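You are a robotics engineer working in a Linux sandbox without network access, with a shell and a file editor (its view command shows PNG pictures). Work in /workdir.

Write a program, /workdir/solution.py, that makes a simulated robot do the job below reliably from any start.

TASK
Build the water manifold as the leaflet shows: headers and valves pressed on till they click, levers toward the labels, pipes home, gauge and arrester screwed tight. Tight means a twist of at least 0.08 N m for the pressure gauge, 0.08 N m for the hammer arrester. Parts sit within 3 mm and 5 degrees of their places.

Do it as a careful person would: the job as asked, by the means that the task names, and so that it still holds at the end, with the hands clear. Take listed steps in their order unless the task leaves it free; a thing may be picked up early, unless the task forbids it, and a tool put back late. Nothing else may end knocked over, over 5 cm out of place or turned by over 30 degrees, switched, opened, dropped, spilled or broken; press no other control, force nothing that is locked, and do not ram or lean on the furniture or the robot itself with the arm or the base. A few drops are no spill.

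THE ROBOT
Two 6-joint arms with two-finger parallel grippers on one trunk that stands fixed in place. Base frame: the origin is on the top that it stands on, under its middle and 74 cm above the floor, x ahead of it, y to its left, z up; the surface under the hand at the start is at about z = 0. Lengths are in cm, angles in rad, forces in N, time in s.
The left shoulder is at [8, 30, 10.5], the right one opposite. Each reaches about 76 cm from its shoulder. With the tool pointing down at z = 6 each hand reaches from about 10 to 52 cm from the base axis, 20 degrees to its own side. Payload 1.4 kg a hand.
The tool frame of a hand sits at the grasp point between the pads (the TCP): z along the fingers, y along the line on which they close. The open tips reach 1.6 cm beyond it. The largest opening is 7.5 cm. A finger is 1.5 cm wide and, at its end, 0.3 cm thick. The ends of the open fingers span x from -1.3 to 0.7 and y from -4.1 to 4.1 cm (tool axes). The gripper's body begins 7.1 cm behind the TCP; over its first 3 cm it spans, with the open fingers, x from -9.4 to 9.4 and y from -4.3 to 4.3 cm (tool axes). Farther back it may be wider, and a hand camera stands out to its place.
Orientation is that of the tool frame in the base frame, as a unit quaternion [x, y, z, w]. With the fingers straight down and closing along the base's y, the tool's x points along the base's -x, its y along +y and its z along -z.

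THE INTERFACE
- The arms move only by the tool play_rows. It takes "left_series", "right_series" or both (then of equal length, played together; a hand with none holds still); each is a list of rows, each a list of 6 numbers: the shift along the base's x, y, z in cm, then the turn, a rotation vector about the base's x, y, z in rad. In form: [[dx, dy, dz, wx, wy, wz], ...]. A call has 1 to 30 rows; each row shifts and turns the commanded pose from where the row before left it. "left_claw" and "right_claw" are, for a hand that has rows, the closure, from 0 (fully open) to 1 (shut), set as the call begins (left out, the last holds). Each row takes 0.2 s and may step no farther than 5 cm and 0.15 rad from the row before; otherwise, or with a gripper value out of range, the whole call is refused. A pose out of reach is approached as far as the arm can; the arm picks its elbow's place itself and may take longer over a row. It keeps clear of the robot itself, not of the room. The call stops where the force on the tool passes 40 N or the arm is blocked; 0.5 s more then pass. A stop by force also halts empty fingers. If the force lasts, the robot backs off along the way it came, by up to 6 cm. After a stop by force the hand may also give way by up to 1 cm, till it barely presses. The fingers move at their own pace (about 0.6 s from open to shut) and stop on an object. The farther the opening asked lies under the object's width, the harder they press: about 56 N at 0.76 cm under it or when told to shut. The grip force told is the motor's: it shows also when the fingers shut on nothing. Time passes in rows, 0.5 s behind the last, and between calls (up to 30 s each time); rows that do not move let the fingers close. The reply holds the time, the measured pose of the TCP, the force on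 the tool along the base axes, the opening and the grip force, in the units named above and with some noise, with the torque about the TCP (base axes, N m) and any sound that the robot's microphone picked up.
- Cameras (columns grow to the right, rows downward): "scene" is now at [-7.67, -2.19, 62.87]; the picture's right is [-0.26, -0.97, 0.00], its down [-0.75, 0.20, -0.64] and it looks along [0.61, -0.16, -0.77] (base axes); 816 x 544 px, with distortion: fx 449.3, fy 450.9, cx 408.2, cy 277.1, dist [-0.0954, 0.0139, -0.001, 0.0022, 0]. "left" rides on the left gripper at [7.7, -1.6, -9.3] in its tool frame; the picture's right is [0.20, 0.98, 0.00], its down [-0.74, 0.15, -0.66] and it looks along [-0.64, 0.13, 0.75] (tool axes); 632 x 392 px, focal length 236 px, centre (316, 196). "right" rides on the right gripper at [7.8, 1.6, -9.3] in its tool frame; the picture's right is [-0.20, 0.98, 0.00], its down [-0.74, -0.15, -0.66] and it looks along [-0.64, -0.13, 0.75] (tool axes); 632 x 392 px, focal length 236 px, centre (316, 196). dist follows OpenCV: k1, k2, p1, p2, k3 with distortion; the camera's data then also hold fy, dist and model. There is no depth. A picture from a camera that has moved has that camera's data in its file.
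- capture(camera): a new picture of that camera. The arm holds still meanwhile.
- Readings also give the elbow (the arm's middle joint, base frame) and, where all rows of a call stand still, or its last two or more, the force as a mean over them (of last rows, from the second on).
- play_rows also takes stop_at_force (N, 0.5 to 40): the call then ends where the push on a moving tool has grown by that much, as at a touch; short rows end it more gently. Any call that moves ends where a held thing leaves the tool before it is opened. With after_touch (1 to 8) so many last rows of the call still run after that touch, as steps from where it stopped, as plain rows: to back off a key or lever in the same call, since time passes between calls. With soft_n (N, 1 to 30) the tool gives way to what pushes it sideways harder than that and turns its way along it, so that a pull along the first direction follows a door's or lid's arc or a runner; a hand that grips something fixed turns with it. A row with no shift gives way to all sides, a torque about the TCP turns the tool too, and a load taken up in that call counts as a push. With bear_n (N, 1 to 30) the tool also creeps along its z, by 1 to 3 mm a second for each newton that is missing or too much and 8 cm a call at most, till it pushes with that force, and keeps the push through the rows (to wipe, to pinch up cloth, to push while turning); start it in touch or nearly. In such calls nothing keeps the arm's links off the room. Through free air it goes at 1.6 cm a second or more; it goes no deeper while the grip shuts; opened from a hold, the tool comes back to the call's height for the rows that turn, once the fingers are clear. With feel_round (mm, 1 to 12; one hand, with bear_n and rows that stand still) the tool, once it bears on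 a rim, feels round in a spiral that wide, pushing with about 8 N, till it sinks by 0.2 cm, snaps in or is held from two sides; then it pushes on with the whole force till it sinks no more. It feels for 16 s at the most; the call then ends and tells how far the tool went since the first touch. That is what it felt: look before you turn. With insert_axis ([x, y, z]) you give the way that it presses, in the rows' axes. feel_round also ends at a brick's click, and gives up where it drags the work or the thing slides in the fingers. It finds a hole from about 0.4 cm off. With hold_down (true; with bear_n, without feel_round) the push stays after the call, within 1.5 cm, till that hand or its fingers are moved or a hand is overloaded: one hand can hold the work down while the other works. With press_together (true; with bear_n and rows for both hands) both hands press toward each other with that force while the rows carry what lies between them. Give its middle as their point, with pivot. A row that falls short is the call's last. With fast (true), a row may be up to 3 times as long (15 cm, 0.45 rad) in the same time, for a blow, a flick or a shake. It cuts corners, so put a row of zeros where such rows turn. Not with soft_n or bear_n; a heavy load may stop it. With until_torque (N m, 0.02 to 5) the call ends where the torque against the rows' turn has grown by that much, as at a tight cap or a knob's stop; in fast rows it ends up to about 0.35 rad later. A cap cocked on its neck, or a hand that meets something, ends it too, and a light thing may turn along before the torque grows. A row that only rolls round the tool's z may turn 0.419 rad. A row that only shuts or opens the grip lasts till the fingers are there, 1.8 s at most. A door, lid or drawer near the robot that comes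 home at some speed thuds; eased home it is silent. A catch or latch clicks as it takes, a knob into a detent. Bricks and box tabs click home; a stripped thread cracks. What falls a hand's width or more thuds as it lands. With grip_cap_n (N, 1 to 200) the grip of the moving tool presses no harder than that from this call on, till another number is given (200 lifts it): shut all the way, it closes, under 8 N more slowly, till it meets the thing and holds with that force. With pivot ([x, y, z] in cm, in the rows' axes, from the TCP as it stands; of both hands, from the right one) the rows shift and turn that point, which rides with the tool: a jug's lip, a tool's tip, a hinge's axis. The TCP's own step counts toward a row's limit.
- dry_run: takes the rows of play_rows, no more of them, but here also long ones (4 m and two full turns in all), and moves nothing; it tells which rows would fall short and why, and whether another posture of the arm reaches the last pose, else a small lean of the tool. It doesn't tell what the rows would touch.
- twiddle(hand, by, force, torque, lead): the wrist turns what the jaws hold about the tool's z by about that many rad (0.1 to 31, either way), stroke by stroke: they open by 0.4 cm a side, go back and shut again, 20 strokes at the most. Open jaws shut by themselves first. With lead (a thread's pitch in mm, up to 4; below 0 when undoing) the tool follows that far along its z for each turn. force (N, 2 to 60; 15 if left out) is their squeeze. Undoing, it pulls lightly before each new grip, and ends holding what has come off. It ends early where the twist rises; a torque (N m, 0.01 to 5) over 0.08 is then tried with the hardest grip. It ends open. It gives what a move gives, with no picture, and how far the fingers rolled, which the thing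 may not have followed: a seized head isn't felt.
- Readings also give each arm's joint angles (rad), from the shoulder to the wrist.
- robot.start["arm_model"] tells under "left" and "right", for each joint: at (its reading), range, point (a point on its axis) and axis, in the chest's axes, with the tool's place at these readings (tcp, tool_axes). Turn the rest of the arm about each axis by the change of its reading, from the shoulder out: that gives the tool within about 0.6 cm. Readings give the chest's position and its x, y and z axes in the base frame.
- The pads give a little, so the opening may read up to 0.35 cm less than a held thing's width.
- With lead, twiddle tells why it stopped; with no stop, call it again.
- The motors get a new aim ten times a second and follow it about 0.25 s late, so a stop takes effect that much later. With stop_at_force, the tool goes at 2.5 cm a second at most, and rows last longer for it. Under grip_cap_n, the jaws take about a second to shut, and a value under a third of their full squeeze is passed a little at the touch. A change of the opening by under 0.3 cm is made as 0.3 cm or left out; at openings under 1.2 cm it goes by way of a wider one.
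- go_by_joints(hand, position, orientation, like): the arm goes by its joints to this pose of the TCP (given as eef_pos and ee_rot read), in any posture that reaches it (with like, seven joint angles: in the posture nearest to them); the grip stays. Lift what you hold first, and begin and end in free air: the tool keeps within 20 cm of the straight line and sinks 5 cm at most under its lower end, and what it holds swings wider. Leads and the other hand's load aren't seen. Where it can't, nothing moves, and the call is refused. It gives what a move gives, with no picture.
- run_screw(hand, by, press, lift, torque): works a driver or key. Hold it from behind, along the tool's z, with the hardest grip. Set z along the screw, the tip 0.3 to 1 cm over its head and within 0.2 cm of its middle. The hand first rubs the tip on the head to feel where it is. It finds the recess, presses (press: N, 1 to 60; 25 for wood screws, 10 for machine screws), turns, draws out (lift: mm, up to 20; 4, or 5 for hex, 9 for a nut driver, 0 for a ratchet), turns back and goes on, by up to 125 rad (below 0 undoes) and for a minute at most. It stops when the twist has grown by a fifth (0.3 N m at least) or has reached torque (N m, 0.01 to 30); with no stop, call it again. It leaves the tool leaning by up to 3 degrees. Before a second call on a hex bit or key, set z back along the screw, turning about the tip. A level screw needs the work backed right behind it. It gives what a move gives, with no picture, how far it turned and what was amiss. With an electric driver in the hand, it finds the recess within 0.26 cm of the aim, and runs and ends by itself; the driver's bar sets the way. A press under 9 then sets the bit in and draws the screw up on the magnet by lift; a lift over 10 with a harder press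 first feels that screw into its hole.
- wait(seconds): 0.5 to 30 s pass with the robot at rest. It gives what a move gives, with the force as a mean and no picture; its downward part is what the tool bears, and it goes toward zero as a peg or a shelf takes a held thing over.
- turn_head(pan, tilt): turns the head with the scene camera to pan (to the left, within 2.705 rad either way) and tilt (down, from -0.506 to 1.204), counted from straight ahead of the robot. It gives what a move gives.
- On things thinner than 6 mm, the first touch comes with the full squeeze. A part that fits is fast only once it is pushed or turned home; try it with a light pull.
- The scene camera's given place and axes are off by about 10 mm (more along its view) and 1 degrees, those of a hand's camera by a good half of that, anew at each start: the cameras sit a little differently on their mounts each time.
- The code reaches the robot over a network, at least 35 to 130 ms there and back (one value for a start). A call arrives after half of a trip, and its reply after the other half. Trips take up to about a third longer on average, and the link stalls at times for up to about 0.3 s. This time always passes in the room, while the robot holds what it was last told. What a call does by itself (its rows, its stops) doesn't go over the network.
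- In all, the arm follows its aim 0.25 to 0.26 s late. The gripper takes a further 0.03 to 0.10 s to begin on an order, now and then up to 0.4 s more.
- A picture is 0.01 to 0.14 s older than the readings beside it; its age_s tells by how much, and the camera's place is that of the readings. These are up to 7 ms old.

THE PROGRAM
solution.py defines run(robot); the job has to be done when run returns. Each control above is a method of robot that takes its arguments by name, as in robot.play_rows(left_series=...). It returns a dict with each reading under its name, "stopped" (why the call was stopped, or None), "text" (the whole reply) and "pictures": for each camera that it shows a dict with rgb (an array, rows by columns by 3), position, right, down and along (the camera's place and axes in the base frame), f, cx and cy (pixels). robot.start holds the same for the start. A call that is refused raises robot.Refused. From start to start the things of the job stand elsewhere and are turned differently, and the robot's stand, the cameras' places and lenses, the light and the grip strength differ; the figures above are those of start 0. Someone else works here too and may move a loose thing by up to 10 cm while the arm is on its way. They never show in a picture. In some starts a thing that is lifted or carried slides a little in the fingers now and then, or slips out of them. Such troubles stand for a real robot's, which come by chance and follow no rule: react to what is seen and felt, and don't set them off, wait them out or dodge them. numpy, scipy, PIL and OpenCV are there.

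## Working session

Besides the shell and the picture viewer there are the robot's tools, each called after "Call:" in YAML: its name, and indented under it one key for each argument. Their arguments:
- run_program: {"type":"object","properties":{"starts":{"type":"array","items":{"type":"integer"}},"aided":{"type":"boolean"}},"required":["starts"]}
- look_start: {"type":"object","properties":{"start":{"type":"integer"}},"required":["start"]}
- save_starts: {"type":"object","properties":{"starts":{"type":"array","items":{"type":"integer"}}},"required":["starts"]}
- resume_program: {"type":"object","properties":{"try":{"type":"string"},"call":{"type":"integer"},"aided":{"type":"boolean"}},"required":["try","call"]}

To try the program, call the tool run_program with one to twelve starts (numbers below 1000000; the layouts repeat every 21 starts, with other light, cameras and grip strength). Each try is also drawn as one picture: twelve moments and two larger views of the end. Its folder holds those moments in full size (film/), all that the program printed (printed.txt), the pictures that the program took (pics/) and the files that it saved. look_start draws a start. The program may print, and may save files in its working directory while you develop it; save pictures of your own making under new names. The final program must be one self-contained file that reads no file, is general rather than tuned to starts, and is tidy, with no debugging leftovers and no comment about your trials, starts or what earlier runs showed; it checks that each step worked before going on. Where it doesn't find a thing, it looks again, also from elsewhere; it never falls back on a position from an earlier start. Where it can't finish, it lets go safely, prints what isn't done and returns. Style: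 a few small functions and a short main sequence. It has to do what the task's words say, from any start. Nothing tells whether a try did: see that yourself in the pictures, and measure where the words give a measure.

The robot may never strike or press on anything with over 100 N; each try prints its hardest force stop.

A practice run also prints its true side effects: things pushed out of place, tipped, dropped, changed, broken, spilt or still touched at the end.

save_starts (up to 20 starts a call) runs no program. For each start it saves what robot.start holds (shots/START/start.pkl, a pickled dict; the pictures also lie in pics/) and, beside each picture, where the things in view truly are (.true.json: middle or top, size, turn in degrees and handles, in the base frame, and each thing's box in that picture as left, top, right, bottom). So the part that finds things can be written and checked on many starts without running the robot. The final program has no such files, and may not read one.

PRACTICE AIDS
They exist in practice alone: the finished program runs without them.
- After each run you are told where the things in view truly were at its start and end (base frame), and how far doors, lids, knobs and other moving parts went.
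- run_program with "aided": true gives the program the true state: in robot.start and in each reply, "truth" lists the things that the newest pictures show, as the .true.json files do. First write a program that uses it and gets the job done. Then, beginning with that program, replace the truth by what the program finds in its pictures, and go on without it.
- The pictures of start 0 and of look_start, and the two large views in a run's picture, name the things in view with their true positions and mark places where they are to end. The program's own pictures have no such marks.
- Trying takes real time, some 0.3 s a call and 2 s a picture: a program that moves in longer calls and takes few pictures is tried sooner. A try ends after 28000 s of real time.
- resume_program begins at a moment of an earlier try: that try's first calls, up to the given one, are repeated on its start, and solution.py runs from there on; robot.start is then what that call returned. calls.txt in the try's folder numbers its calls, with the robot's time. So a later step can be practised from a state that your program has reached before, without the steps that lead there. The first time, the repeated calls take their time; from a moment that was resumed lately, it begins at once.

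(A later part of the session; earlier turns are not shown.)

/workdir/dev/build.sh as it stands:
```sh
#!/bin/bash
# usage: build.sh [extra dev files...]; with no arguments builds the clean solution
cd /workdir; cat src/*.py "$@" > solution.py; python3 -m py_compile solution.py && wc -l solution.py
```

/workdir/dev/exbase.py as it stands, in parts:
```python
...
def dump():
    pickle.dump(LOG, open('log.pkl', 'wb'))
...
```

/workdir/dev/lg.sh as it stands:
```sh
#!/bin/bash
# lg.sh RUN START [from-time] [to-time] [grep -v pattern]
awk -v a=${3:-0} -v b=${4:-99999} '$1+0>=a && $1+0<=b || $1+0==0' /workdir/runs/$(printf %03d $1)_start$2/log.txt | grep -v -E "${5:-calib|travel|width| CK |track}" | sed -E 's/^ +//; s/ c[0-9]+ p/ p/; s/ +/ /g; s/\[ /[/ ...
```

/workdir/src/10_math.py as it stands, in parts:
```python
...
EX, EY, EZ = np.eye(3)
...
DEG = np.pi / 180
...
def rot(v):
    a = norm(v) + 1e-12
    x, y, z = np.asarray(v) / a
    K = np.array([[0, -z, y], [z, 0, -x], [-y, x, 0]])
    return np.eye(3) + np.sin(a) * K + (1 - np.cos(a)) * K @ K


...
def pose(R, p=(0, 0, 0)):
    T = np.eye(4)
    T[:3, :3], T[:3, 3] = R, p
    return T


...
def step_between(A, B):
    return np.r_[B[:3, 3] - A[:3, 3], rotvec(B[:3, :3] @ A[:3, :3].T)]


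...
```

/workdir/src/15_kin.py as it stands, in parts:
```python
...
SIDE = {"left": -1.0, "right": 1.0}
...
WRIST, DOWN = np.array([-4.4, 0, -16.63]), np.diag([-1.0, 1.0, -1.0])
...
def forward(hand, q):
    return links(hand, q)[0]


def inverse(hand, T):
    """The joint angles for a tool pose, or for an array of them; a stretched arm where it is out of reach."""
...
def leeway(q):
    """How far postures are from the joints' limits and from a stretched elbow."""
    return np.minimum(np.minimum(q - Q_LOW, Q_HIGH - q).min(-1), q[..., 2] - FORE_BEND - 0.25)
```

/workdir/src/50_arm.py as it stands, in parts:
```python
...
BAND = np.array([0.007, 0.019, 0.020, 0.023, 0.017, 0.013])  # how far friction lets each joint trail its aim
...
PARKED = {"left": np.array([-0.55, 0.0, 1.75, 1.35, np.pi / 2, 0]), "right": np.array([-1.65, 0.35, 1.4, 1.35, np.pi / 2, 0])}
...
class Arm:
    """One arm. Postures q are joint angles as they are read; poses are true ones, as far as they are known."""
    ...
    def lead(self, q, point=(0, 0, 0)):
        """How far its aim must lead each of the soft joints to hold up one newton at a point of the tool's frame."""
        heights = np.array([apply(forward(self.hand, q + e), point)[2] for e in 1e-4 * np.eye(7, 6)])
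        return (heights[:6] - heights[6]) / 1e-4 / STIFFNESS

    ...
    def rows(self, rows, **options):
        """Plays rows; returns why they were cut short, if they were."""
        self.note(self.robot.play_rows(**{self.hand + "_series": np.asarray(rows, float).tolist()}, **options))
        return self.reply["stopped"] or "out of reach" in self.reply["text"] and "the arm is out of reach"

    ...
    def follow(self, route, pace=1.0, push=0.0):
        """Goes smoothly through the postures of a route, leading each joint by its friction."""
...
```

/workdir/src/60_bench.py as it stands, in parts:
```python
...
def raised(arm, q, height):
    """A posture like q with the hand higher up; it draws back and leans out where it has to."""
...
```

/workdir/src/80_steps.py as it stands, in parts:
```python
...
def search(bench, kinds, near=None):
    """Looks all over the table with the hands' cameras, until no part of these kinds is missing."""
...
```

Call:
run_program:
  starts: [1,2,5,6,9,11,12,13]
  aided: true

```text
start 1: the program ran to its end; ended at 1299 s after 532 calls; force stops 0; side effects: none; picture: runs/018_start1/film.png
truly, at the start (base frame, cm): blue plastic pipe middle [40.8, -35.0, 5.4], turned -90.0 degrees; blue plastic pipe middle [40.8, -41.0, 5.4], turned -90.0 degrees; blue plastic pipe middle [40.8, -47.0, 5.4], turned -90.0 degrees; white plastic pipe middle [47.8, -35.0, 5.4], turned -90.0 degrees; red plastic pipe middle [47.8, -41.0, 5.4], turned -90.0 degrees; red plastic pipe middle [47.8, -47.0, 5.4], turned -90.0 degrees; cold water header middle [36.1, 13.5, 3.7], turned 0.0 degrees; pressure gauge middle [23.2, 28.1, 3.2], turned 112.0 degrees; blue lever valve middle [14.5, -53.8, 1.1], turned -149.0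 degrees; blue lever valve middle [14.4, -19.5, 1.1], turned -106.0 degrees; blue lever valve middle [24.8, -50.6, 2.0], turned 62.0 degrees; blue lever valve middle [47.4, -30.9, 2.0], turned -87.0 degrees; hot water header middle [36.1, 20.5, 3.7], turned 0.0 degrees; hammer arrester middle [47.3, 31.3, 2.2], turned -50.0 degrees; red lever valve middle [33.8, -42.4, 2.0], turned 133.0 degrees; red lever valve middle [47.1, -57.5, 1.3], turned -42.0 degrees
truly, at the end (base frame, cm): blue plastic pipe middle [40.8, -35.0, 5.4], turned -90.0 degrees; blue plastic pipe middle [40.8, -41.0, 5.4], turned -90.0 degrees; blue plastic pipe middle [40.8, -47.0, 5.4], turned -90.0 degrees; white plastic pipe middle [47.8, -35.0, 5.4], turned -90.0 degrees; red plastic pipe middle [47.8, -41.0, 5.4], turned -90.0 degrees; red plastic pipe middle [47.8, -47.0, 5.4], turned -90.0 degrees; cold water header middle [32.8, -9.5, 4.6], turned -90.0 degrees; pressure gauge middle [32.8, -24.0, 7.4], turned 77.0 degrees; blue lever valve middle [14.4, -19.6, 1.1], turned -106.0 degrees; blue lever valve middle [24.8, -50.6, 2.0], turned 62.0 degrees; blue lever valve middle [47.4, -30.9, 2.0], turned -87.0 degrees; hot water header middle [42.8, -4.0, 4.6], turned -90.0 degrees; hammer arrester middle [22.0, -10.1, 5.6], turned -145.0 degrees; red lever valve middle [33.8, -42.3, 2.0], turned 133.0 degrees; red lever valve middle [47.1, -57.5, 1.3], turned -42.0 degrees
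Stopped: the hammer arrester didn't go in
Not done: hammer arrester, red lever valve, red lever valve, blue lever valve, blue lever valve, blue lever valve, blue lever valve, red plastic pipe, red plastic pipe, blue plastic pipe, blue plastic pipe, blue plastic pipe, white plastic pipe

start 2: the program ran to its end; ended at 3019 s after 1383 calls; force stops 1, the hardest at 50 N; side effects: none; picture: runs/018_start2/film.png
truly, at the start (base frame, cm): blue plastic pipe middle [40.8, -35.0, 5.4], turned -90.0 degrees; blue plastic pipe middle [40.8, -41.0, 5.4], turned -90.0 degrees; blue plastic pipe middle [40.8, -47.0, 5.4], turned -90.0 degrees; white plastic pipe middle [47.8, -35.0, 5.4], turned -90.0 degrees; red plastic pipe middle [47.8, -41.0, 5.4], turned -90.0 degrees; red plastic pipe middle [47.8, -47.0, 5.4], turned -90.0 degrees; cold water header middle [36.1, 13.5, 3.7], turned 0.0 degrees; pressure gauge middle [27.5, 25.8, 3.2], turned -90.0 degrees; blue lever valve middle [16.9, -21.3, 1.6], turned -166.0 degrees; blue lever valve middle [16.8, -53.6, 1.1], turned -12.0 degrees; blue lever valve middle [30.6, -37.4, 2.0], turned 66.0 degrees; blue lever valve middle [31.3, -34.0, 4.3], turned -90.0 degrees; hot water header middle [46.1, 19.1, 2.5], turned 5.0 degrees; hammer arrester middle [39.0, 32.2, 2.2], turned 81.0 degrees; red lever valve middle [45.6, -52.5, 2.0], turned -104.0 degrees; red lever valve middle [37.7, -55.2, 1.7], turned -135.0 degrees
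truly, at the end (base frame, cm): blue plastic pipe middle [40.8, -35.0, 5.4], turned -90.0 degrees; blue plastic pipe middle [15.5, -11.8, 1.3], turned 90.0 degrees; blue plastic pipe middle [40.8, -47.0, 5.4], turned -90.0 degrees; white plastic pipe middle [47.8, -35.0, 5.4], turned -90.0 degrees; red plastic pipe middle [23.2, -10.8, 1.7], turned -174.0 degrees; red plastic pipe middle [42.8, -1.2, 14.3], turned -96.0 degrees; cold water header middle [32.8, -9.5, 4.6], turned -90.0 degrees; pressure gauge middle [32.8, -24.0, 7.4], turned -147.0 degrees; blue lever valve middle [32.3, -17.7, 8.6], turned -89.0 degrees; blue lever valve middle [32.3, -1.2, 8.6], turned -90.0 degrees; blue lever valve middle [32.3, -12.2, 8.6], turned -90.0 degrees; blue lever valve middle [32.3, -6.7, 8.6], turned -90.0 degrees; hot water header middle [42.8, -4.0, 4.6], turned -90.0 degrees; hammer arrester middle [42.8, -13.0, 9.8], turned 172.0 degrees; red lever valve middle [42.3, -6.7, 8.6], turned -89.0 degrees; red lever valve middle [42.3, -1.2, 8.6], turned -91.0 degrees
nch.done, step)), 16 * len(step))
                           ~~~~~~~^^^^^^^^^^^^^
  File "solution.py", line 1813, in advance
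    if step and _S.t - _S.last > 700: LOG('TIMEOUT'); raise KeyboardInterrupt
                                                      ^^^^^^^^^^^^^^^^^^^^^^^
KeyboardInterrupt

start 5: the program ran to its end; ended at 3265 s after 1331 calls; force stops 0; side effects: none; picture: runs/018_start5/film.png
truly, at the start (base frame, cm): blue plastic pipe middle [40.8, -35.0, 5.4], turned -90.0 degrees; blue plastic pipe middle [40.8, -41.0, 5.4], turned -90.0 degrees; blue plastic pipe middle [40.8, -47.0, 5.4], turned -90.0 degrees; white plastic pipe middle [47.8, -35.0, 5.4], turned -90.0 degrees; red plastic pipe middle [47.8, -41.0, 5.4], turned -90.0 degrees; red plastic pipe middle [47.8, -47.0, 5.4], turned -90.0 degrees; cold water header middle [36.1, 13.5, 3.7], turned 0.0 degrees; pressure gauge middle [31.0, 30.5, 3.2], turned -45.0 degrees; blue lever valve middle [20.3, -18.0, 2.0], turned 171.0 degrees; blue lever valve middle [22.3, -36.0, 2.0], turned 0.0 degrees; blue lever valve middle [30.7, -56.0, 1.1], turned -95.0 degrees; blue lever valve middle [31.3, -34.0, 4.3], turned -90.0 degrees; hot water header middle [31.6, 21.6, 2.5], turned -173.0 degrees; hammer arrester middle [44.2, 28.7, 2.1], turned 90.0 degrees; red lever valve middle [43.6, -55.1, 1.3], turned -82.0 degrees; red lever valve middle [35.9, -37.2, 2.0], turned -178.0 degrees
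truly, at the end (base frame, cm): blue plastic pipe middle [40.8, -35.0, 5.4], turned -90.0 degrees; blue plastic pipe middle [40.8, -41.0, 5.4], turned -90.0 degrees; blue plastic pipe middle [40.8, -47.0, 5.4], turned -90.0 degrees; white plastic pipe middle [47.8, -35.0, 5.4], turned -90.0 degrees; red plastic pipe middle [47.8, -41.0, 5.4], turned -90.0 degrees; red plastic pipe middle [47.8, -47.0, 5.4], turned -90.0 degrees; cold water header middle [32.8, -9.4, 4.6], turned -90.0 degrees; pressure gauge middle [32.8, -23.9, 7.4], turned -50.0 degrees; blue lever valve middle [32.3, -6.6, 8.6], turned -89.0 degrees; blue lever valve middle [19.9, 6.5, 2.6], turned -130.0 degrees; blue lever valve middle [32.2, -12.2, 8.6], turned -89.0 degrees; blue lever valve middle [32.2, -1.1, 8.6], turned -90.0 degrees; hot water header middle [42.8, -4.0, 4.6], turned -90.0 degrees; hammer arrester middle [42.8, -13.0, 9.8], turned -14.0 degrees; red lever valve middle [42.2, -1.2, 8.6], turned -89.0 degrees; red lever valve middle [42.2, -6.7, 8.6], turned -90.0 degrees
nch.done, step)), 16 * len(step))
                           ~~~~~~~^^^^^^^^^^^^^
  File "solution.py", line 1813, in advance
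    if step and _S.t - _S.last > 700: LOG('TIMEOUT'); raise KeyboardInterrupt
                                                      ^^^^^^^^^^^^^^^^^^^^^^^
KeyboardInterrupt

start 6: the program ran to its end; ended at 983 s after 419 calls; force stops 0; side effects: none; picture: runs/018_start6/film.png
truly, at the start (base frame, cm): blue plastic pipe middle [40.8, -35.0, 5.4], turned -90.0 degrees; blue plastic pipe middle [40.8, -41.0, 5.4], turned -90.0 degrees; blue plastic pipe middle [40.8, -47.0, 5.4], turned -90.0 degrees; white plastic pipe middle [47.8, -35.0, 5.4], turned -90.0 degrees; red plastic pipe middle [47.8, -41.0, 5.4], turned -90.0 degrees; red plastic pipe middle [47.8, -47.0, 5.4], turned -90.0 degrees; cold water header middle [36.1, 13.5, 3.7], turned 0.0 degrees; pressure gauge middle [27.2, 29.1, 3.2], turned -175.0 degrees; blue lever valve middle [18.4, -24.9, 1.7], turned -175.0 degrees; blue lever valve middle [16.4, -16.9, 1.1], turned 8.0 degrees; blue lever valve middle [25.8, -55.9, 1.1], turned 71.0 degrees; blue lever valve middle [36.2, -32.8, 2.0], turned 165.0 degrees; hot water header middle [36.1, 20.5, 3.7], turned 0.0 degrees; hammer arrester middle [52.1, 26.9, 2.1], turned -88.0 degrees; red lever valve middle [33.9, -40.6, 2.0], turned 137.0 degrees; red lever valve middle [52.0, -34.9, 2.1], turned -172.0 degrees
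truly, at the end (base frame, cm): blue plastic pipe middle [40.8, -35.0, 5.4], turned -90.0 degrees; blue plastic pipe middle [40.8, -41.0, 5.4], turned -90.0 degrees; blue plastic pipe middle [40.8, -47.0, 5.4], turned -90.0 degrees; white plastic pipe middle [47.8, -35.0, 5.4], turned -90.0 degrees; red plastic pipe middle [47.8, -41.0, 5.4], turned -90.0 degrees; red plastic pipe middle [47.8, -47.0, 5.4], turned -90.0 degrees; cold water header middle [32.8, -9.5, 4.6], turned -90.0 degrees; pressure gauge middle [19.5, 25.0, 3.2], turned 52.0 degrees; blue lever valve middle [18.4, -24.9, 1.7], turned -175.0 degrees; blue lever valve middle [16.4, -16.9, 1.1], turned 8.0 degrees; blue lever valve middle [25.8, -55.9, 1.1], turned 71.0 degrees; blue lever valve middle [36.2, -32.8, 2.0], turned 165.0 degrees; hot water header middle [42.8, -4.0, 4.6], turned -90.0 degrees; hammer arrester middle [42.8, -13.0, 9.8], turned 153.0 degrees; red lever valve middle [33.9, -40.6, 2.0], turned 137.0 degrees; red lever valve middle [52.0, -34.9, 2.1], turned -172.0 degrees
Stopped: no place to look from
Not done: pressure gauge, red lever valve, red lever valve, blue lever valve, blue lever valve, blue lever valve, blue lever valve, red plastic pipe, red plastic pipe, blue plastic pipe, blue plastic pipe, blue plastic pipe, white plastic pipe

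start 9: the program ran to its end; ended at 1798 s after 718 calls; force stops 0; side effects: pipe valve4 is still touched; picture: runs/018_start9/film.png
truly, at the start (base frame, cm): blue plastic pipe middle [40.8, -35.0, 5.4], turned -90.0 degrees; blue plastic pipe middle [40.8, -41.0, 5.4], turned -90.0 degrees; blue plastic pipe middle [40.8, -47.0, 5.4], turned -90.0 degrees; white plastic pipe middle [47.8, -35.0, 5.4], turned -90.0 degrees; red plastic pipe middle [47.8, -41.0, 5.4], turned -90.0 degrees; red plastic pipe middle [47.8, -47.0, 5.4], turned -90.0 degrees; cold water header middle [36.1, 13.5, 3.7], turned 0.0 degrees; pressure gauge middle [21.9, 30.0, 3.2], turned -15.0 degrees; blue lever valve middle [17.5, -14.9, 1.7], turned -127.0 degrees; blue lever valve middle [23.3, -20.0, 2.1], turned 131.0 degrees; blue lever valve middle [17.8, -24.9, 1.3], turned 174.0 degrees; blue lever valve middle [35.9, -34.2, 2.0], turned -53.0 degrees; hot water header middle [38.6, 27.3, 2.5], turned -87.0 degrees; hammer arrester middle [45.9, 28.1, 2.2], turned -39.0 degrees; red lever valve middle [53.3, -51.3, 1.9], turned 40.0 degrees; red lever valve middle [37.9, -52.8, 2.0], turned 89.0 degrees
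truly, at the end (base frame, cm): blue plastic pipe middle [40.8, -35.0, 5.4], turned -90.0 degrees; blue plastic pipe middle [40.8, -41.0, 5.4], turned -90.0 degrees; blue plastic pipe middle [40.8, -47.0, 5.4], turned -90.0 degrees; white plastic pipe middle [47.8, -35.0, 5.4], turned -90.0 degrees; red plastic pipe middle [47.8, -41.0, 5.4], turned -90.0 degrees; red plastic pipe middle [22.3, -5.1, 5.4], turned -20.0 degrees; cold water header middle [32.8, -9.4, 4.6], turned -90.0 degrees; pressure gauge middle [32.8, -23.9, 7.4], turned -77.0 degrees; blue lever valve middle [17.5, -14.5, 1.7], turned -148.0 degrees; blue lever valve middle [23.4, -20.1, 2.0], turned -46.0 degrees; blue lever valve middle [17.8, -24.9, 1.3], turned 174.0 degrees; blue lever valve middle [35.9, -34.1, 2.0], turned -53.0 degrees; hot water header middle [42.8, -3.9, 4.6], turned -90.0 degrees; hammer arrester middle [42.8, -12.9, 9.8], turned 163.0 degrees; red lever valve middle [14.4, -44.2, 1.4], turned -11.0 degrees; red lever valve middle [42.3, -1.1, 8.7], turned -90.0 degrees
Stopped: the arm is out of reach
Not done: red lever valve, blue lever valve, blue lever valve, blue lever valve, blue lever valve, red plastic pipe, red plastic pipe, blue plastic pipe, blue plastic pipe, blue plastic pipe, white plastic pipe

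start 11: the program ran to its end; ended at 1251 s after 521 calls; force stops 0; side effects: none; picture: runs/018_start11/film.png
truly, at the start (base frame, cm): blue plastic pipe middle [40.8, -35.0, 5.4], turned -90.0 degrees; blue plastic pipe middle [40.8, -41.0, 5.4], turned -90.0 degrees; blue plastic pipe middle [40.8, -47.0, 5.4], turned -90.0 degrees; white plastic pipe middle [47.8, -35.0, 5.4], turned -90.0 degrees; red plastic pipe middle [47.8, -41.0, 5.4], turned -90.0 degrees; red plastic pipe middle [47.8, -47.0, 5.4], turned -90.0 degrees; cold water header middle [36.1, 13.5, 3.7], turned 0.0 degrees; pressure gauge middle [21.5, 32.0, 3.2], turned 156.0 degrees; blue lever valve middle [28.0, -42.6, 2.0], turned -62.0 degrees; blue lever valve middle [17.5, -19.2, 1.7], turned 133.0 degrees; blue lever valve middle [27.8, -47.5, 2.0], turned 121.0 degrees; blue lever valve middle [50.5, -22.5, 2.0], turned 73.0 degrees; hot water header middle [36.1, 20.5, 3.7], turned 0.0 degrees; hammer arrester middle [50.8, 28.3, 2.1], turned -103.0 degrees; red lever valve middle [53.8, -43.8, 1.7], turned -7.0 degrees; red lever valve middle [41.7, -56.9, 1.5], turned -134.0 degrees
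truly, at the end (base frame, cm): blue plastic pipe middle [40.8, -35.0, 5.4], turned -90.0 degrees; blue plastic pipe middle [40.8, -41.0, 5.4], turned -90.0 degrees; blue plastic pipe middle [40.8, -47.0, 5.4], turned -90.0 degrees; white plastic pipe middle [47.8, -35.0, 5.4], turned -90.0 degrees; red plastic pipe middle [47.8, -41.0, 5.4], turned -90.0 degrees; red plastic pipe middle [47.8, -47.0, 5.4], turned -90.0 degrees; cold water header middle [32.8, -9.5, 4.6], turned -90.0 degrees; pressure gauge middle [32.8, -24.0, 7.4], turned -171.0 degrees; blue lever valve middle [28.0, -42.6, 2.0], turned -62.0 degrees; blue lever valve middle [17.4, -19.2, 1.7], turned 132.0 degrees; blue lever valve middle [27.7, -47.5, 2.0], turned 121.0 degrees; blue lever valve middle [50.5, -22.5, 2.0], turned 73.0 degrees; hot water header middle [42.8, -4.0, 4.6], turned -90.0 degrees; hammer arrester middle [42.8, -13.0, 9.8], turned -172.0 degrees; red lever valve middle [53.8, -43.8, 1.7], turned -6.0 degrees; red lever valve middle [42.3, -1.2, 8.6], turned -91.0 degrees
Stopped: no place to look from
Not done: red lever valve, blue lever valve, blue lever valve, blue lever valve, blue lever valve, red plastic pipe, red plastic pipe, blue plastic pipe, blue plastic pipe, blue plastic pipe, white plastic pipe

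start 12: the program ran to its end; ended at 1436 s after 586 calls; force stops 0; side effects: none; picture: runs/018_start12/film.png
truly, at the start (base frame, cm): blue plastic pipe middle [40.8, -35.0, 5.4], turned -90.0 degrees; blue plastic pipe middle [40.8, -41.0, 5.4], turned -90.0 degrees; blue plastic pipe middle [40.8, -47.0, 5.4], turned -90.0 degrees; white plastic pipe middle [47.8, -35.0, 5.4], turned -90.0 degrees; red plastic pipe middle [47.8, -41.0, 5.4], turned -90.0 degrees; red plastic pipe middle [47.8, -47.0, 5.4], turned -90.0 degrees; cold water header middle [36.1, 13.5, 3.7], turned 0.0 degrees; pressure gauge middle [27.1, 24.0, 3.2], turned 155.0 degrees; blue lever valve middle [20.1, -14.1, 2.0], turned -98.0 degrees; blue lever valve middle [23.7, -56.2, 1.6], turned -166.0 degrees; blue lever valve middle [21.5, -32.8, 2.0], turned -85.0 degrees; blue lever valve middle [34.0, -32.5, 2.0], turned 16.0 degrees; hot water header middle [38.1, 32.6, 2.4], turned 94.0 degrees; hammer arrester middle [44.3, 32.2, 2.1], turned 9.0 degrees; red lever valve middle [52.1, -37.8, 2.0], turned 160.0 degrees; red lever valve middle [35.0, -55.4, 1.5], turned -102.0 degrees
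truly, at the end (base frame, cm): blue plastic pipe middle [40.8, -35.0, 5.4], turned -90.0 degrees; blue plastic pipe middle [40.8, -41.0, 5.4], turned -90.0 degrees; blue plastic pipe middle [40.8, -47.0, 5.4], turned -90.0 degrees; white plastic pipe middle [47.8, -35.0, 5.4], turned -90.0 degrees; red plastic pipe middle [47.8, -41.0, 5.4], turned -90.0 degrees; red plastic pipe middle [47.8, -47.0, 5.4], turned -90.0 degrees; cold water header middle [32.8, -9.4, 4.6], turned -90.0 degrees; pressure gauge middle [32.7, -23.9, 7.4], turned 99.0 degrees; blue lever valve middle [20.0, -14.1, 2.0], turned -100.0 degrees; blue lever valve middle [23.7, -56.2, 1.6], turned -167.0 degrees; blue lever valve middle [21.5, -32.7, 2.0], turned -86.0 degrees; blue lever valve middle [34.0, -32.5, 2.0], turned 16.0 degrees; hot water header middle [42.8, -3.9, 4.7], turned -90.0 degrees; hammer arrester middle [42.8, -12.9, 9.9], turned 128.0 degrees; red lever valve middle [52.1, -37.8, 2.0], turned 160.0 degrees; red lever valve middle [35.0, -55.8, 1.1], turned 80.0 degrees
Stopped: no place to look from
Not done: red lever valve, red lever valve, blue lever valve, blue lever valve, blue lever valve, blue lever valve, red plastic pipe, red plastic pipe, blue plastic pipe, blue plastic pipe, blue plastic pipe, white plastic pipe

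start 13: the program ran to its end; ended at 1612 s after 665 calls; force stops 0; side effects: none; picture: runs/018_start13/film.png
truly, at the start (base frame, cm): blue plastic pipe middle [40.8, -35.0, 5.4], turned -90.0 degrees; blue plastic pipe middle [40.8, -41.0, 5.4], turned -90.0 degrees; blue plastic pipe middle [40.8, -47.0, 5.4], turned -90.0 degrees; white plastic pipe middle [47.8, -35.0, 5.4], turned -90.0 degrees; red plastic pipe middle [47.8, -41.0, 5.4], turned -90.0 degrees; red plastic pipe middle [47.8, -47.0, 5.4], turned -90.0 degrees; cold water header middle [39.5, 33.3, 3.7], turned 7.0 degrees; pressure gauge middle [19.7, 1.8, 3.2], turned -135.0 degrees; blue lever valve middle [22.9, -28.7, 2.0], turned -38.0 degrees; blue lever valve middle [18.9, -56.4, 1.1], turned -120.0 degrees; blue lever valve middle [14.4, -32.9, 1.1], turned -160.0 degrees; blue lever valve middle [34.2, -34.0, 2.0], turned -176.0 degrees; hot water header middle [32.0, 22.9, 2.5], turned -18.0 degrees; hammer arrester middle [49.6, 22.7, 2.2], turned 154.0 degrees; red lever valve middle [37.8, -55.2, 1.7], turned -29.0 degrees; red lever valve middle [34.8, -50.4, 2.0], turned -61.0 degrees
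truly, at the end (base frame, cm): blue plastic pipe middle [40.8, -35.0, 5.4], turned -90.0 degrees; blue plastic pipe middle [40.8, -41.0, 5.4], turned -90.0 degrees; blue plastic pipe middle [40.8, -47.0, 5.4], turned -90.0 degrees; white plastic pipe middle [47.8, -35.0, 5.4], turned -90.0 degrees; red plastic pipe middle [47.8, -41.0, 5.4], turned -90.0 degrees; red plastic pipe middle [47.8, -47.0, 5.4], turned -90.0 degrees; cold water header middle [32.8, -9.4, 4.6], turned -90.0 degrees; pressure gauge middle [32.8, -23.9, 7.4], turned 44.0 degrees; blue lever valve middle [22.8, -28.6, 2.0], turned -38.0 degrees; blue lever valve middle [18.9, -56.4, 1.1], turned -120.0 degrees; blue lever valve middle [14.4, -32.9, 1.1], turned -160.0 degrees; blue lever valve middle [34.2, -34.0, 2.0], turned -175.0 degrees; hot water header middle [42.8, -3.9, 4.6], turned -90.0 degrees; hammer arrester middle [42.8, -12.9, 9.8], turned -147.0 degrees; red lever valve middle [42.2, -6.7, 8.6], turned -89.0 degrees; red lever valve middle [42.3, -1.1, 8.6], turned -89.0 degrees
Stopped: no place to look from
Not done: blue lever valve, blue lever valve, blue lever valve, blue lever valve, red plastic pipe, red plastic pipe, blue plastic pipe, blue plastic pipe, blue plastic pipe, white plastic pipe
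```

```bash
cd /workdir; cat > dev/sb.sh <<'E'
#!/bin/bash
# sb.sh RUN [starts]: setbacks and finished parts, compactly
r=$(printf %03d $1); shift
for d in ${@:-$(ls -d /workdir/runs/${r}_start* | sed 's/.*start//' | sort -n)}; do echo -n "== $d: "
grep -E "SETBACK|DONE|DROPPED|Error|TIMEOUT" /workdir/runs/${r}_start$d/log.txt | python3 -c "
import sys,re
o=[];last=None
for l in sys.stdin:
    w=l.split()
    if 'DONE' in l: k='+'+w[4][0]+w[5][0]; s=k
    else: k=re.sub(r'\bthe |lever |plastic |hammer |pressure |water ','',' '.join(w[4:] if 'SETBACK' in l else w[3:]))[:48]; s='[%.0f %s]'%(float(w[0]),k) if w[0][0].isdigit() else l.strip()
    if k==last and k[0]!='+': o[-1]+='*'
    else: o.append(s)
    last=k
print(' '.join(o))"; done
E
chmod +x dev/sb.sh; dev/sb.sh 18
```

```text
== 1: [203 out of reach] +hw +cw [409 stopped in row 7 (left hand): held thing left to] [410 DROPPED [47.31 30.17 9.67]] [495 something is in fingers' way]* +ha [699 arm is out of reach] [744 arrester isn't on its stud] +pg +pg [1135 something is in fingers' way] [1224 arrester didn't go in]**
== 2: [258 hot header isn't where it was] [333 stopped in row 3 (right hand): arm was blocked; ] +hw +cw +ha +ha [894 gauge didn't go in]* +pg +pg [1204 something is in fingers' way]* [1281 stopped in row 6 (left hand): held thing left to] [1282 DROPPED [23.45 9.42 5.81]] +rl [1498 red valve isn't where it was] +rl +bl +bl +bl [2078 arm is out of reach] +bl +rp [2366 stopped in row 2 (right hand): force on tool pas] [2411 stopped in row 4 (right hand): arm was blocked; ] [2445 stopped in row 3 (right hand): arm was blocked; ] [2479 stopped in row 3 (right hand): arm was blocked (] [2509 stopped in row 3 (right hand): arm was blocked; ] [2543 stopped in row 3 (right hand): arm was blocked (]** [2644 stopped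 in row 3 (right hand): arm was blocked; ] [2677 stopped in row 3 (right hand): arm was blocked (]** [2783 fingers missed red pipe] [2854 stopped in row 4 (right hand): arm was blocked; ]* [2916 blue pipe didn't go in] [2951 stopped in row 3 (right hand): arm was blocked; ]* [2991 TIMEOUT] if step and _S.t - _S.last > 700: LOG('TIMEOUT'); raise KeyboardInterrupt
== 5: [188 something is in fingers' way] [210 stopped in row 5 (left hand): arm was blocked (f] [231 something is in fingers' way]* +hw +cw +ha [597 arm is out of reach] +ha [794 gauge isn't where it was] [908 gauge didn't go in]***** +pg +pg [1228 something is in fingers' way]* [1352 DROPPED [ 16.69 -45.72 5.26]] [1411 stopped in row 12 (right hand): held thing left ] [1412 DROPPED [23.8 -3.98 21. ]] [1556 something is in fingers' way] +rl +rl [1961 blue valve didn't go in] +bl [2032 something is in fingers' way] [2138 stopped in row 9 (left hand): held thing left to] [2139 DROPPED [23.7 3.11 17.6 ]] +bl +bl [2703 blue valve isn't where it was]** [3254 TIMEOUT] if step and _S.t - _S.last > 700: LOG('TIMEOUT'); raise KeyboardInterrupt
== 6: +hw [254 stopped in row 9 (left hand): held thing left to] [255 DROPPED [37.61 9.26 17.43]] +cw [385 something is in fingers' way]* [585 arrester didn't go in]* +ha +ha [854 gauge isn't where it was]*** [940 stopped in row 1 (left hand): held thing left to] [941 DROPPED [28.24 27.62 6.08]] [973 arm is out of reach] [974 no place to look from]**
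== 9: +hw +cw +ha +ha [818 gauge didn't go in] +pg +pg +rl [1485 red valve isn't what it seemed] [1614 something is in fingers' way] [1665 arm is out of reach]***********
== 11: +hw +cw +ha +ha [763 gauge didn't go in]**** +pg +pg +rl [1251 no place to look from]***************************
== 12: [260 something is in fingers' way] [347 stopped in row 7 (right hand): held thing left t] [348 DROPPED [26.77 0.69 14.27]] [426 hot header can't be lined up] [474 stopped in row 3 (left hand): arm was blocked; c] [503 hot header can't be lined up] +hw +cw +ha [754 arm is out of reach] +ha [972 right hand doesn't get to its place]* [1053 out of reach] [1098 something is in fingers' way] [1172 gauge didn't go in] +pg +pg [1423 fingers missed red valve] [1424 no place to look from]*****************************
== 13: +hw +cw [456 arrester didn't go in]****** +ha +ha [847 something is in fingers' way]** [1049 gauge didn't go in] +pg +pg +rl [1430 red valve isn't where it was] +rl [1601 no place to look from]***************************************************************
```

```bash
cd /workdir; P='calib|travel|width| CK |track'; dev/lg.sh 18 11 725 815 | head -40; echo; dev/lg.sh 18 13 410 490 | head -32
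```

```text
732.6 p64 load [0.8, 0.8, 0.22, 0.28] 4 0.80 160 [-0.01 -0.03 0.01|0.1 -0.0 -0.0]
732.6 p64 held est-true [-0.04 -0.07 -0.12] true [32.4, -24.3, 11.8] yaw -19.00 tilt 1
732.6 p64 lineup [-0.36 -0.32 2.73] [-0.69 0.15 0.54]
736.3 p64 settle right miss [-0.56 -0.21 0.32|-0.2 0.5 0.3] F [1.4, -0.3, -0.6] tare -1.00
736.3 p65 load [0.78, 0.78, 0.3, 0.24] 4 0.78 161 [-0.01 -0.02 0.01|0.1 -0.0 -0.1]
736.3 p65 held est-true [0.06 -0.13 -0.14] true [32.1, -24.2, 9.4] yaw -19.00 tilt 2
736.3 p65 lineup [-0.6 -0.08 0.33] [0.02 0.2 0.35]
740.0 p65 settle right miss [-0.24 -0.03 0.10|0.0 -0.0 0.0] F [0.1, 0.1, -1.2] tare -1.00
740.0 p66 load [0.8, 0.8, 0.3, 0.24] 4 0.80 162 [-0.01 -0.01 0.00|0.1 -0.0 -0.0]
740.0 p66 held est-true [0.02 -0.18 -0.07] true [32.5, -24.1, 9.1] yaw -19.00 tilt 2
740.0 p66 lineup [-0.2 -0.01 0.09] [0.1 -0.19 -0.03]
743.7 p66 settle right miss [0.14 -0.08 0.21|0.1 -0.5 0.1] F [-0.1, 0.5, -1.1] tare -1.00
743.7 p67 load [0.77, 0.77, 0.29, 0.29] 4 0.77 161 [-0.00 -0.01 0.00|0.1 -0.0 -0.0]
743.7 p67 held est-true [-0.03 -0.16 -0.15] true [32.9, -24.2, 9.3] yaw -19.00 tilt 2
743.7 p67 lineup [0.18 -0.11 0.24] [0.35 -0.55 -0.01]
747.4 p67 settle right miss [-0.09 -0.12 0.06|-0.0 0.1 -0.1] F [-1.7, -0.4, -1.0] tare -1.00
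747.4 p68 load [0.76, 0.76, 0.31, 0.26] 4 0.76 162 [0.00 -0.00 0.00|0.1 0.0 -0.0]
747.4 p68 held est-true [-0.06 -0.08 -0.14] true [32.7, -24.3, 9.1] yaw -20.00 tilt 2
747.4 p68 lineup [-0.03 -0.18 0.02] [0.08 -0.09 -0.24]
751.1 p68 settle right miss [0.11 -0.02 0.09|-0.0 -0.1 0.0] F [0.1, 0.3, -1.3] tare -1.00
751.1 p69 load [0.81, 0.81, 0.28, 0.23] 4 0.81 162 [0.00 -0.00 0.00|0.0 0.0 0.0]
751.1 p69 held est-true [-0.04 -0.13 -0.08] true [32.8, -24.1, 9.1] yaw -19.00 tilt 2
751.1 p69 lineup [0.1 -0.09 0.08] [-0. -0.09 -0.11]
754.8 p69 settle right miss [-0.02 -0.00 -0.08|-0.1 0.2 -0.1] F [0.7, -0.9, -1.5] tare -0.89
757.7 p69 settle right miss [-0.12 -0.06 0.43|-0.1 0.2 -0.1] F [2.5, 1.6, 1.8] tare -0.89
760.6 p69 settle right miss [-0.19 -0.05 0.84|0.2 -0.7 -0.0] F [1.2, -0.4, 3.3] tare -0.89
760.6 p70 load [0.74, 0.74, 0.25, 0.28] 4 0.74 162 [0.00 -0.01 0.00|0.1 0.0 -0.0]
760.6 p70 held est-true [-0. -0.02 -0.17] true [32.5, -24.2, 8.4] yaw -19.00 tilt 3
760.6 p70 down [-0.2 -0.09 0.89] [0.23 -0.78 -0.06] [1.2, -0.4, 3.3]
763.3 p70 SETBACK the pressure gauge didn't go in
764.1 p71 load [0.8, 0.8, 0.33, 0.17] 4 0.80 163 [-0.00 -0.01 0.01|0.1 0.0 0.0]
764.1 p71 held est-true [-0.07 -0.13 -0.09] true [32.7, -24.1, 12.1] yaw -19.00 tilt 3
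764.1 p71 PLAN pressure gauge [33.65 -24.65 12.01] right steps 1 h[0. 0. 3.5] w7.0/7.0 tilt 1->0 to [34. -24. 5.] up1 cost 0.0
773.9 p72 load [0.9, 0.9, 0.33, 0.29] 4 0.90 162 [-0.00 -0.00 -0.01|0.1 -0.1 -0.0]
773.9 p72 held est-true [-0.06 -0.33 -0.14] true [32.6, -23.6, 11.6] yaw -169.00 tilt 2
773.9 p72 lineup [-0.2 0.21 2.52] [0.21 0.84 0.48]
777.3 p72 settle right miss [-0.25 -0.25 -0.17|-0.7 1.0 -0.0] F [0.6, 0.4, -2.6] tare 0.10
777.3 p73 load [0.84, 0.84, 0.29, 0.33] 4 0.84 161 [-0.00 -0.00 -0.01|0.1 -0.0 -0.1]
777.3 p73 held est-true [-0.13 -0.25 -0.15] true [32.6, -24.1, 8.9] yaw -169.00 tilt 3
777.3 p73 lineup [-0.25 -0.36 -0.16] [-0.93 1.03 -0.1 ]

415.2 p51 pre 0.71 [0.14 -0.32 0.01] [-0.48 0.46 -0.13]
417.9 p51 settle right miss [-0.07 -0.08 -0.10|-0.1 -0.1 0.1] F [0.2, 1.2, -0.4] tare 1.10
421.9 p51 settle right miss [0.02 0.08 0.24|0.1 -0.3 0.2] F [-0.1, 1.5, 0.6] tare 1.10
426.1 p52 load [0.78, 0.78, 0.55, 0.45] 4 0.78 129 [-0.04 0.01 0.02|-0.2 0.0 0.4]
426.1 p52 held est-true [-0.02 -0. 0.08] true [22.9, -15.1, 9.7] yaw -150.00 tilt 0
426.1 p52 PLAN hammer arrester [22.62 -15.28 9.78] right steps 1 h[0. 0. 4.8] w4.5/4.5 tilt 18->18 to [43. -13. 5.] up1 cost 0.0
433.0 p53 load [0.82, 0.82, 0.87, 0.55] 4 0.82 130 [-0.01 -0.02 0.01|0.1 0.0 0.1]
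433.0 p53 held est-true [-0. -0.31 0.04] true [43.0, -12.5, 13.6] yaw -149.00 tilt 1
433.0 p53 lineup [0.2 0.38 2.21] [-0.48 -0.29 -0.23]
436.4 p53 settle right miss [0.15 0.06 -0.17|-0.4 -0.2 -0.2] F [0.9, 1.3, -0.9] tare 1.22
436.4 p54 load [0.72, 0.67, 0.62, 0.57] 4 0.72 130 [0.02 -0.01 -0.00|0.1 0.3 0.1]
436.4 p54 held est-true [-0.02 -0.28 0.07] true [43.0, -12.9, 11.2] yaw -149.00 tilt 0
436.4 p54 lineup [0.15 -0.01 -0.11] [-0.4 -0.03 -0.28]
439.9 p54 settle right miss [0.00 0.10 -0.15|-0.0 -0.1 0.2] F [-0.1, 0.3, -2.1] tare 1.27
439.9 p55 load [0.74, 0.65, 0.59, 0.54] 4 0.74 130 [0.01 -0.00 0.00|0.1 0.1 0.1]
439.9 p55 held est-true [0.05 -0.28 0.07] true [42.8, -12.8, 11.2] yaw -149.00 tilt 0
439.9 p55 lineup [-0.01 0.11 -0.12] [0.07 0.29 0.01]
443.3 p55 settle right miss [0.11 0.08 0.04|0.2 -0.1 -0.0] F [0.8, 0.6, -1.4] tare 1.24
443.3 p56 load [0.74, 0.71, 0.64, 0.53] 4 0.74 130 [-0.00 -0.00 -0.00|0.0 0.1 0.1]
443.3 p56 held est-true [0.06 -0.31 0.04] true [42.9, -12.8, 11.4] yaw -149.00 tilt 1
443.3 p56 lineup [0.08 0.12 0.05] [0.17 0.08 -0.15]
446.8 p56 settle right miss [-0.02 0.01 0.00|0.0 0.0 0.2] F [1.2, 1.6, -0.9] tare 1.24
446.8 p57 load [0.78, 0.67, 0.62, 0.57] 4 0.78 130 [-0.01 -0.00 0.00|0.0 -0.0 0.1]
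446.8 p57 held est-true [0.09 -0.29 0.07] true [42.8, -12.9, 11.3] yaw -148.00 tilt 0
446.8 p57 lineup [0.01 0.03 0.01] [0.04 -0. 0.08]
450.2 p57 settle right miss [-0.23 -0.05 0.51|0.2 -0.0 0.0] F [0.9, 0.2, -0.4] tare 1.24
453.0 p57 settle right miss [-0.22 -0.08 0.93|0.2 -0.3 0.0] F [0.1, 1.7, 1.4] tare 1.24
453.0 p58 load [0.73, 0.73, 0.62, 0.63] 4 0.73 130 [0.02 0.00 -0.01|0.0 0.2 0.1]
453.0 p58 held est-true [0.04 -0.3 -0.01] true [42.6, -13.0, 10.8] yaw -149.00 tilt 1
453.0 p58 down [-0.21 -0.06 1.02] [0.26 0. -0.23] [0.1, 1.7, 1.4]
455.5 p58 SETBACK the hammer arrester didn't go in
456.3 p59 load [0.84, 0.84, 0.69, 0.54] 4 0.84 130 [-0.02 0.00 0.01|0.0 -0.2 0.1]
```

```bash
cd /workdir; for s in 1 2 5 6 9 12 13; do dev/lg.sh 18 $s 0 9999 'calib|travel|width| CK |track|say|load|held' | grep -B5 "fingers' way" | grep -E "PLAN|settle.*|way" | awk '/PLAN/{p=$0} /settle/{s=$0} /way/{print p; print "    " s}' | sed -E 's/ p[0-9]+//; s/PLAN //; s/steps //; s/ to \[.*cost/ c/; s/settle [a-z]+ //'; done | paste - - | cut -c1-200
```

```text
	    491.8 miss [0.03 0.05 0.81|0.7 -0.2 -0.1] F [-0.6, -1.1, -0.1] tare 1.36
512.9 hammer arrester [23.64 15.42 2.22] right 1 h[0. 0. 4.8] w4.5/4.5 tilt 43->45 c 2.5	    543.3 miss [0.03 0.23 0.81|0.8 -0.4 0.2] F [-0.2, -0.7, 0.9] tare 1.83
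512.9 hammer arrester [23.64 15.42 2.22] right 1 h[0. 0. 4.8] w4.5/4.5 tilt 43->45 c 2.5	    1131.6 miss [0.07 0.13 1.24|1.1 -0.5 0.1] F [0.4, 0.3, 0.0] tare 0.67
1177.0 red lever valve [23.95 9.89 1.94] right 2 h[-0.5 -0.1 3.9] w5.4/5.4 tilt 36->54 c 1.0	    1200.5 miss [0.13 0.32 0.83|1.1 -0.3 -0.0] F [0.3, 1.0, 0.5] tare 0.58
1203.7 red lever valve [46.03 -53.18 1.95] right 2 h[-0.5 -0.1 3. ] w4.2/4.0 tilt 36->54 c 2.1	    1235.5 miss [0.02 -0.07 1.01|-0.5 -0.9 0.0] F [0.0, 0.2, 0.1] tare 0.54
167.9 hot water header [23.11 39.72 1.6 ] left 2 h[0. -5.5 4.6] w3.6/2.8 tilt 36->54 c 1.9	    185.2 miss [0.15 -0.17 3.14|0.2 -0.6 0.4] F [-3.4, -5.9, 14.3] tare 0.33
214.5 hot water header [22.96 39.85 1.92] left 2 h[0. -5.5 4.6] w3.6/2.8 tilt 37->54 c 4.8	    228.3 miss [0.04 -0.15 2.77|0.2 -0.7 0.1] F [0.1, -4.3, 15.6] tare -0.14
235.1 hot water header [23.1 39.84 1.96] left 2 h[0. 0. 4.6] w3.6/2.8 tilt 38->54 c 5.8	    251.8 miss [-0.21 -0.59 2.37|-0.7 0.1 -0.0] F [-2.8, -5.2, 1.3] tare -0.39
1201.7 red lever valve [44.76 -55.42 1.08] right 3 h[0. 0. 1.5] w3.1/4.3 tilt 9->9 c 1.6	    1225.1 miss [-0.04 0.05 1.04|-0.1 -0.5 0.1] F [0.0, -0.1, 1.6] tare 1.32
1235.0 red lever valve [44.96 -55.78 1.04] right 3 h[0. 0. 1.5] w3.1/4.3 tilt 0->0 c 2.3	    1257.9 miss [-0.28 0.21 0.90|-0.0 0.1 -0.1] F [1.5, -1.8, 1.6] tare 1.14
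1529.2 red lever valve [23.55 -5.28 4.3 ] left 1 h[0. 0. 5.4] w4.3/4.3 tilt 27->27 c 0.6	    1553.4 miss [0.08 -0.04 0.93|-0.6 -0.5 0.1] F [1.2, -0.8, 0.7] tare 1.54
2009.7 blue lever valve [31.56 -56.64 1.2 ] right 2 h[-0.5 -0.2 4.9] w4.0/5.4 tilt 38->54 c 2.6	    2029.2 miss [0.25 -0.09 0.79|-0.8 -0.8 -0.1] F [-0.8, 2.0, 1.3] tare 0.81
	    381.3 miss [0.25 0.02 0.93|0.1 -1.1 0.0] F [-1.1, 0.6, 0.5] tare 1.75
388.1 hammer arrester [52.67 25.21 2.25] left 3 h[0. 0. 4.8] w4.5/4.5 tilt 8->9 c 0.6	    412.7 miss [0.11 -0.08 0.95|0.0 -1.0 -0.1] F [3.9, 0.4, 1.0] tare 2.67
	    1610.1 miss [0.24 0.01 0.97|0.5 -0.9 0.1] F [-1.1, 0.6, 2.3] tare -0.21
240.8 hot water header [40.18 21.95 2.53] left 2 h[0. -5.5 4.6] w3.2/2.4 tilt 29->63 c 1.7	    256.5 miss [0.17 -0.11 0.75|-0.3 -1.2 -0.0] F [-1.3, 0.0, 0.4] tare 0.81
1069.4 pressure gauge [26.27 24.56 3.21] right 1 h[0. 0. 3.5] w7.0/7.0 tilt 45->45 c 3.1	    1094.7 miss [0.22 0.18 0.91|0.6 -0.2 -0.2] F [0.2, -0.7, 1.3] tare -0.22
811.8 pressure gauge [18.8 1.6 3.24] right 1 h[0. 0. 3.5] w7.0/7.0 tilt 2->0 c 0.4	    843.8 miss [0.06 0.23 0.76|1.0 -0.6 0.2] F [-0.5, 0.2, -0.2] tare 1.98
865.8 pressure gauge [18.84 1.6 3.23] right 1 h[0. 0. 3.5] w7.0/7.0 tilt 1->0 c 0.4	    897.0 miss [-0.01 0.22 0.84|1.2 -0.5 -0.2] F [-1.8, 0.2, 0.6] tare 2.23
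918.9 pressure gauge [18.85 1.61 3.22] right 1 h[0. 0. 3.5] w7.0/7.0 tilt 1->0 c 0.4	    953.6 miss [0.00 0.23 0.87|1.0 -0.5 0.3] F [-0.9, -0.7, 0.6] tare 2.02
```

```bash
cd /workdir; ls runs/018_start13 | grep -v -E "^ck|^view" ; sed -n 200,203p runs/018_start13/calls.txt | cut -c1-300; du -sh runs/018_start13; df -h /workdir | tail -1; for s in 1 2 5 6 9 11 12 13; do grep -h -A1 " pre " runs/018_start$s/log.txt >/dev/null; grep -h -B3 "width 0 " runs/018_start$s/log.txt | grep -A0 settle | tail -n +1 | python3 -c "
import sys,re,numpy as np
z=[float(re.search(r'miss \[(\S+) (\S+) (\S+)\|',l).group(3)) for l in sys.stdin if 'miss' in l]; print(np.percentile(z,[5,25,50,75,95]).round(2),len(z))"; done
```

```text
calls.txt
film
film.png
log.txt
pics
printed.txt
solution.py
200 466.4 s play_rows
201 466.4 s capture
202 469.8 s play_rows
203 472.6 s play_rows
171M	runs/018_start13
/dev/vda        252G  4.8G   77G   6% /
[-0.31 -0.07  0.07  0.22  0.44] 26
[-0.03  0.08  0.18  0.33  0.53] 32
[0.02 0.14 0.32 0.42 0.51] 28
[-0.09 -0.07  0.13  0.21  0.3 ] 17
[-0.22 -0.02  0.15  0.24  0.55] 35
[-0.14 -0.02  0.12  0.31  0.36] 22
[-0.19 -0.01  0.29  0.38  0.64] 18
[-0.21 -0.03  0.13  0.29  0.51] 30
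```

```bash
cd /workdir; cat > dev/ex7.py <<'E'
import pickle
def run(robot):
    rng=np.random.default_rng(int(robot.start['right_eef_pos'][0]*100)); out=[]
    L,R=arms=[Arm(robot,h) for h in SIDE]
    def go(a,q): a.follow([raised(a,a.q,6),raised(a,q,4),q])
    def send(a,aim,tag,goal):
        q0=a.q; T=forward(a.hand,aim); st=step_between(a.aim,T); a.aim=T
        a.rows([st]); out.append((a.hand,tag,q0,aim,a.q,goal,a.lead(goal)))
    for a,o in ((R,L),(L,R)):
        go(o,PARKED[o.hand]); s=SIDE[a.hand]
        for i in range(16 if a is R else 8):
            while True:
                p=np.r_[rng.uniform(20,46),-s*rng.uniform(-8,50),rng.uniform(15,19)]
                q=inverse(a.hand,pose(rot(rng.uniform(0,35)*DEG*rot(rng.uniform(0,6.3)*EZ)[0])@rot(rng.uniform(0,6.3)*EZ)@DOWN,p))
                if leeway(q)>0.15: break
            go(a,q)
            for k in range(4):
                goal=a.q+rng.choice([-1,1],6)*rng.uniform(0.003,0.02,6)
                aim=goal+a.lead(goal)+0.8*BAND*np.sign(goal-a.q); sg=np.sign(goal-a.q)
                for it in range(4):
                    send(a,aim,(i,k,it),goal)
                    e=goal-a.q; aim=aim+e*(np.sign(e)==sg)
    pickle.dump(out,open('fr.pkl','wb'))
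E
dev/build.sh dev/ex7.py
```

```text
1755 solution.py
```

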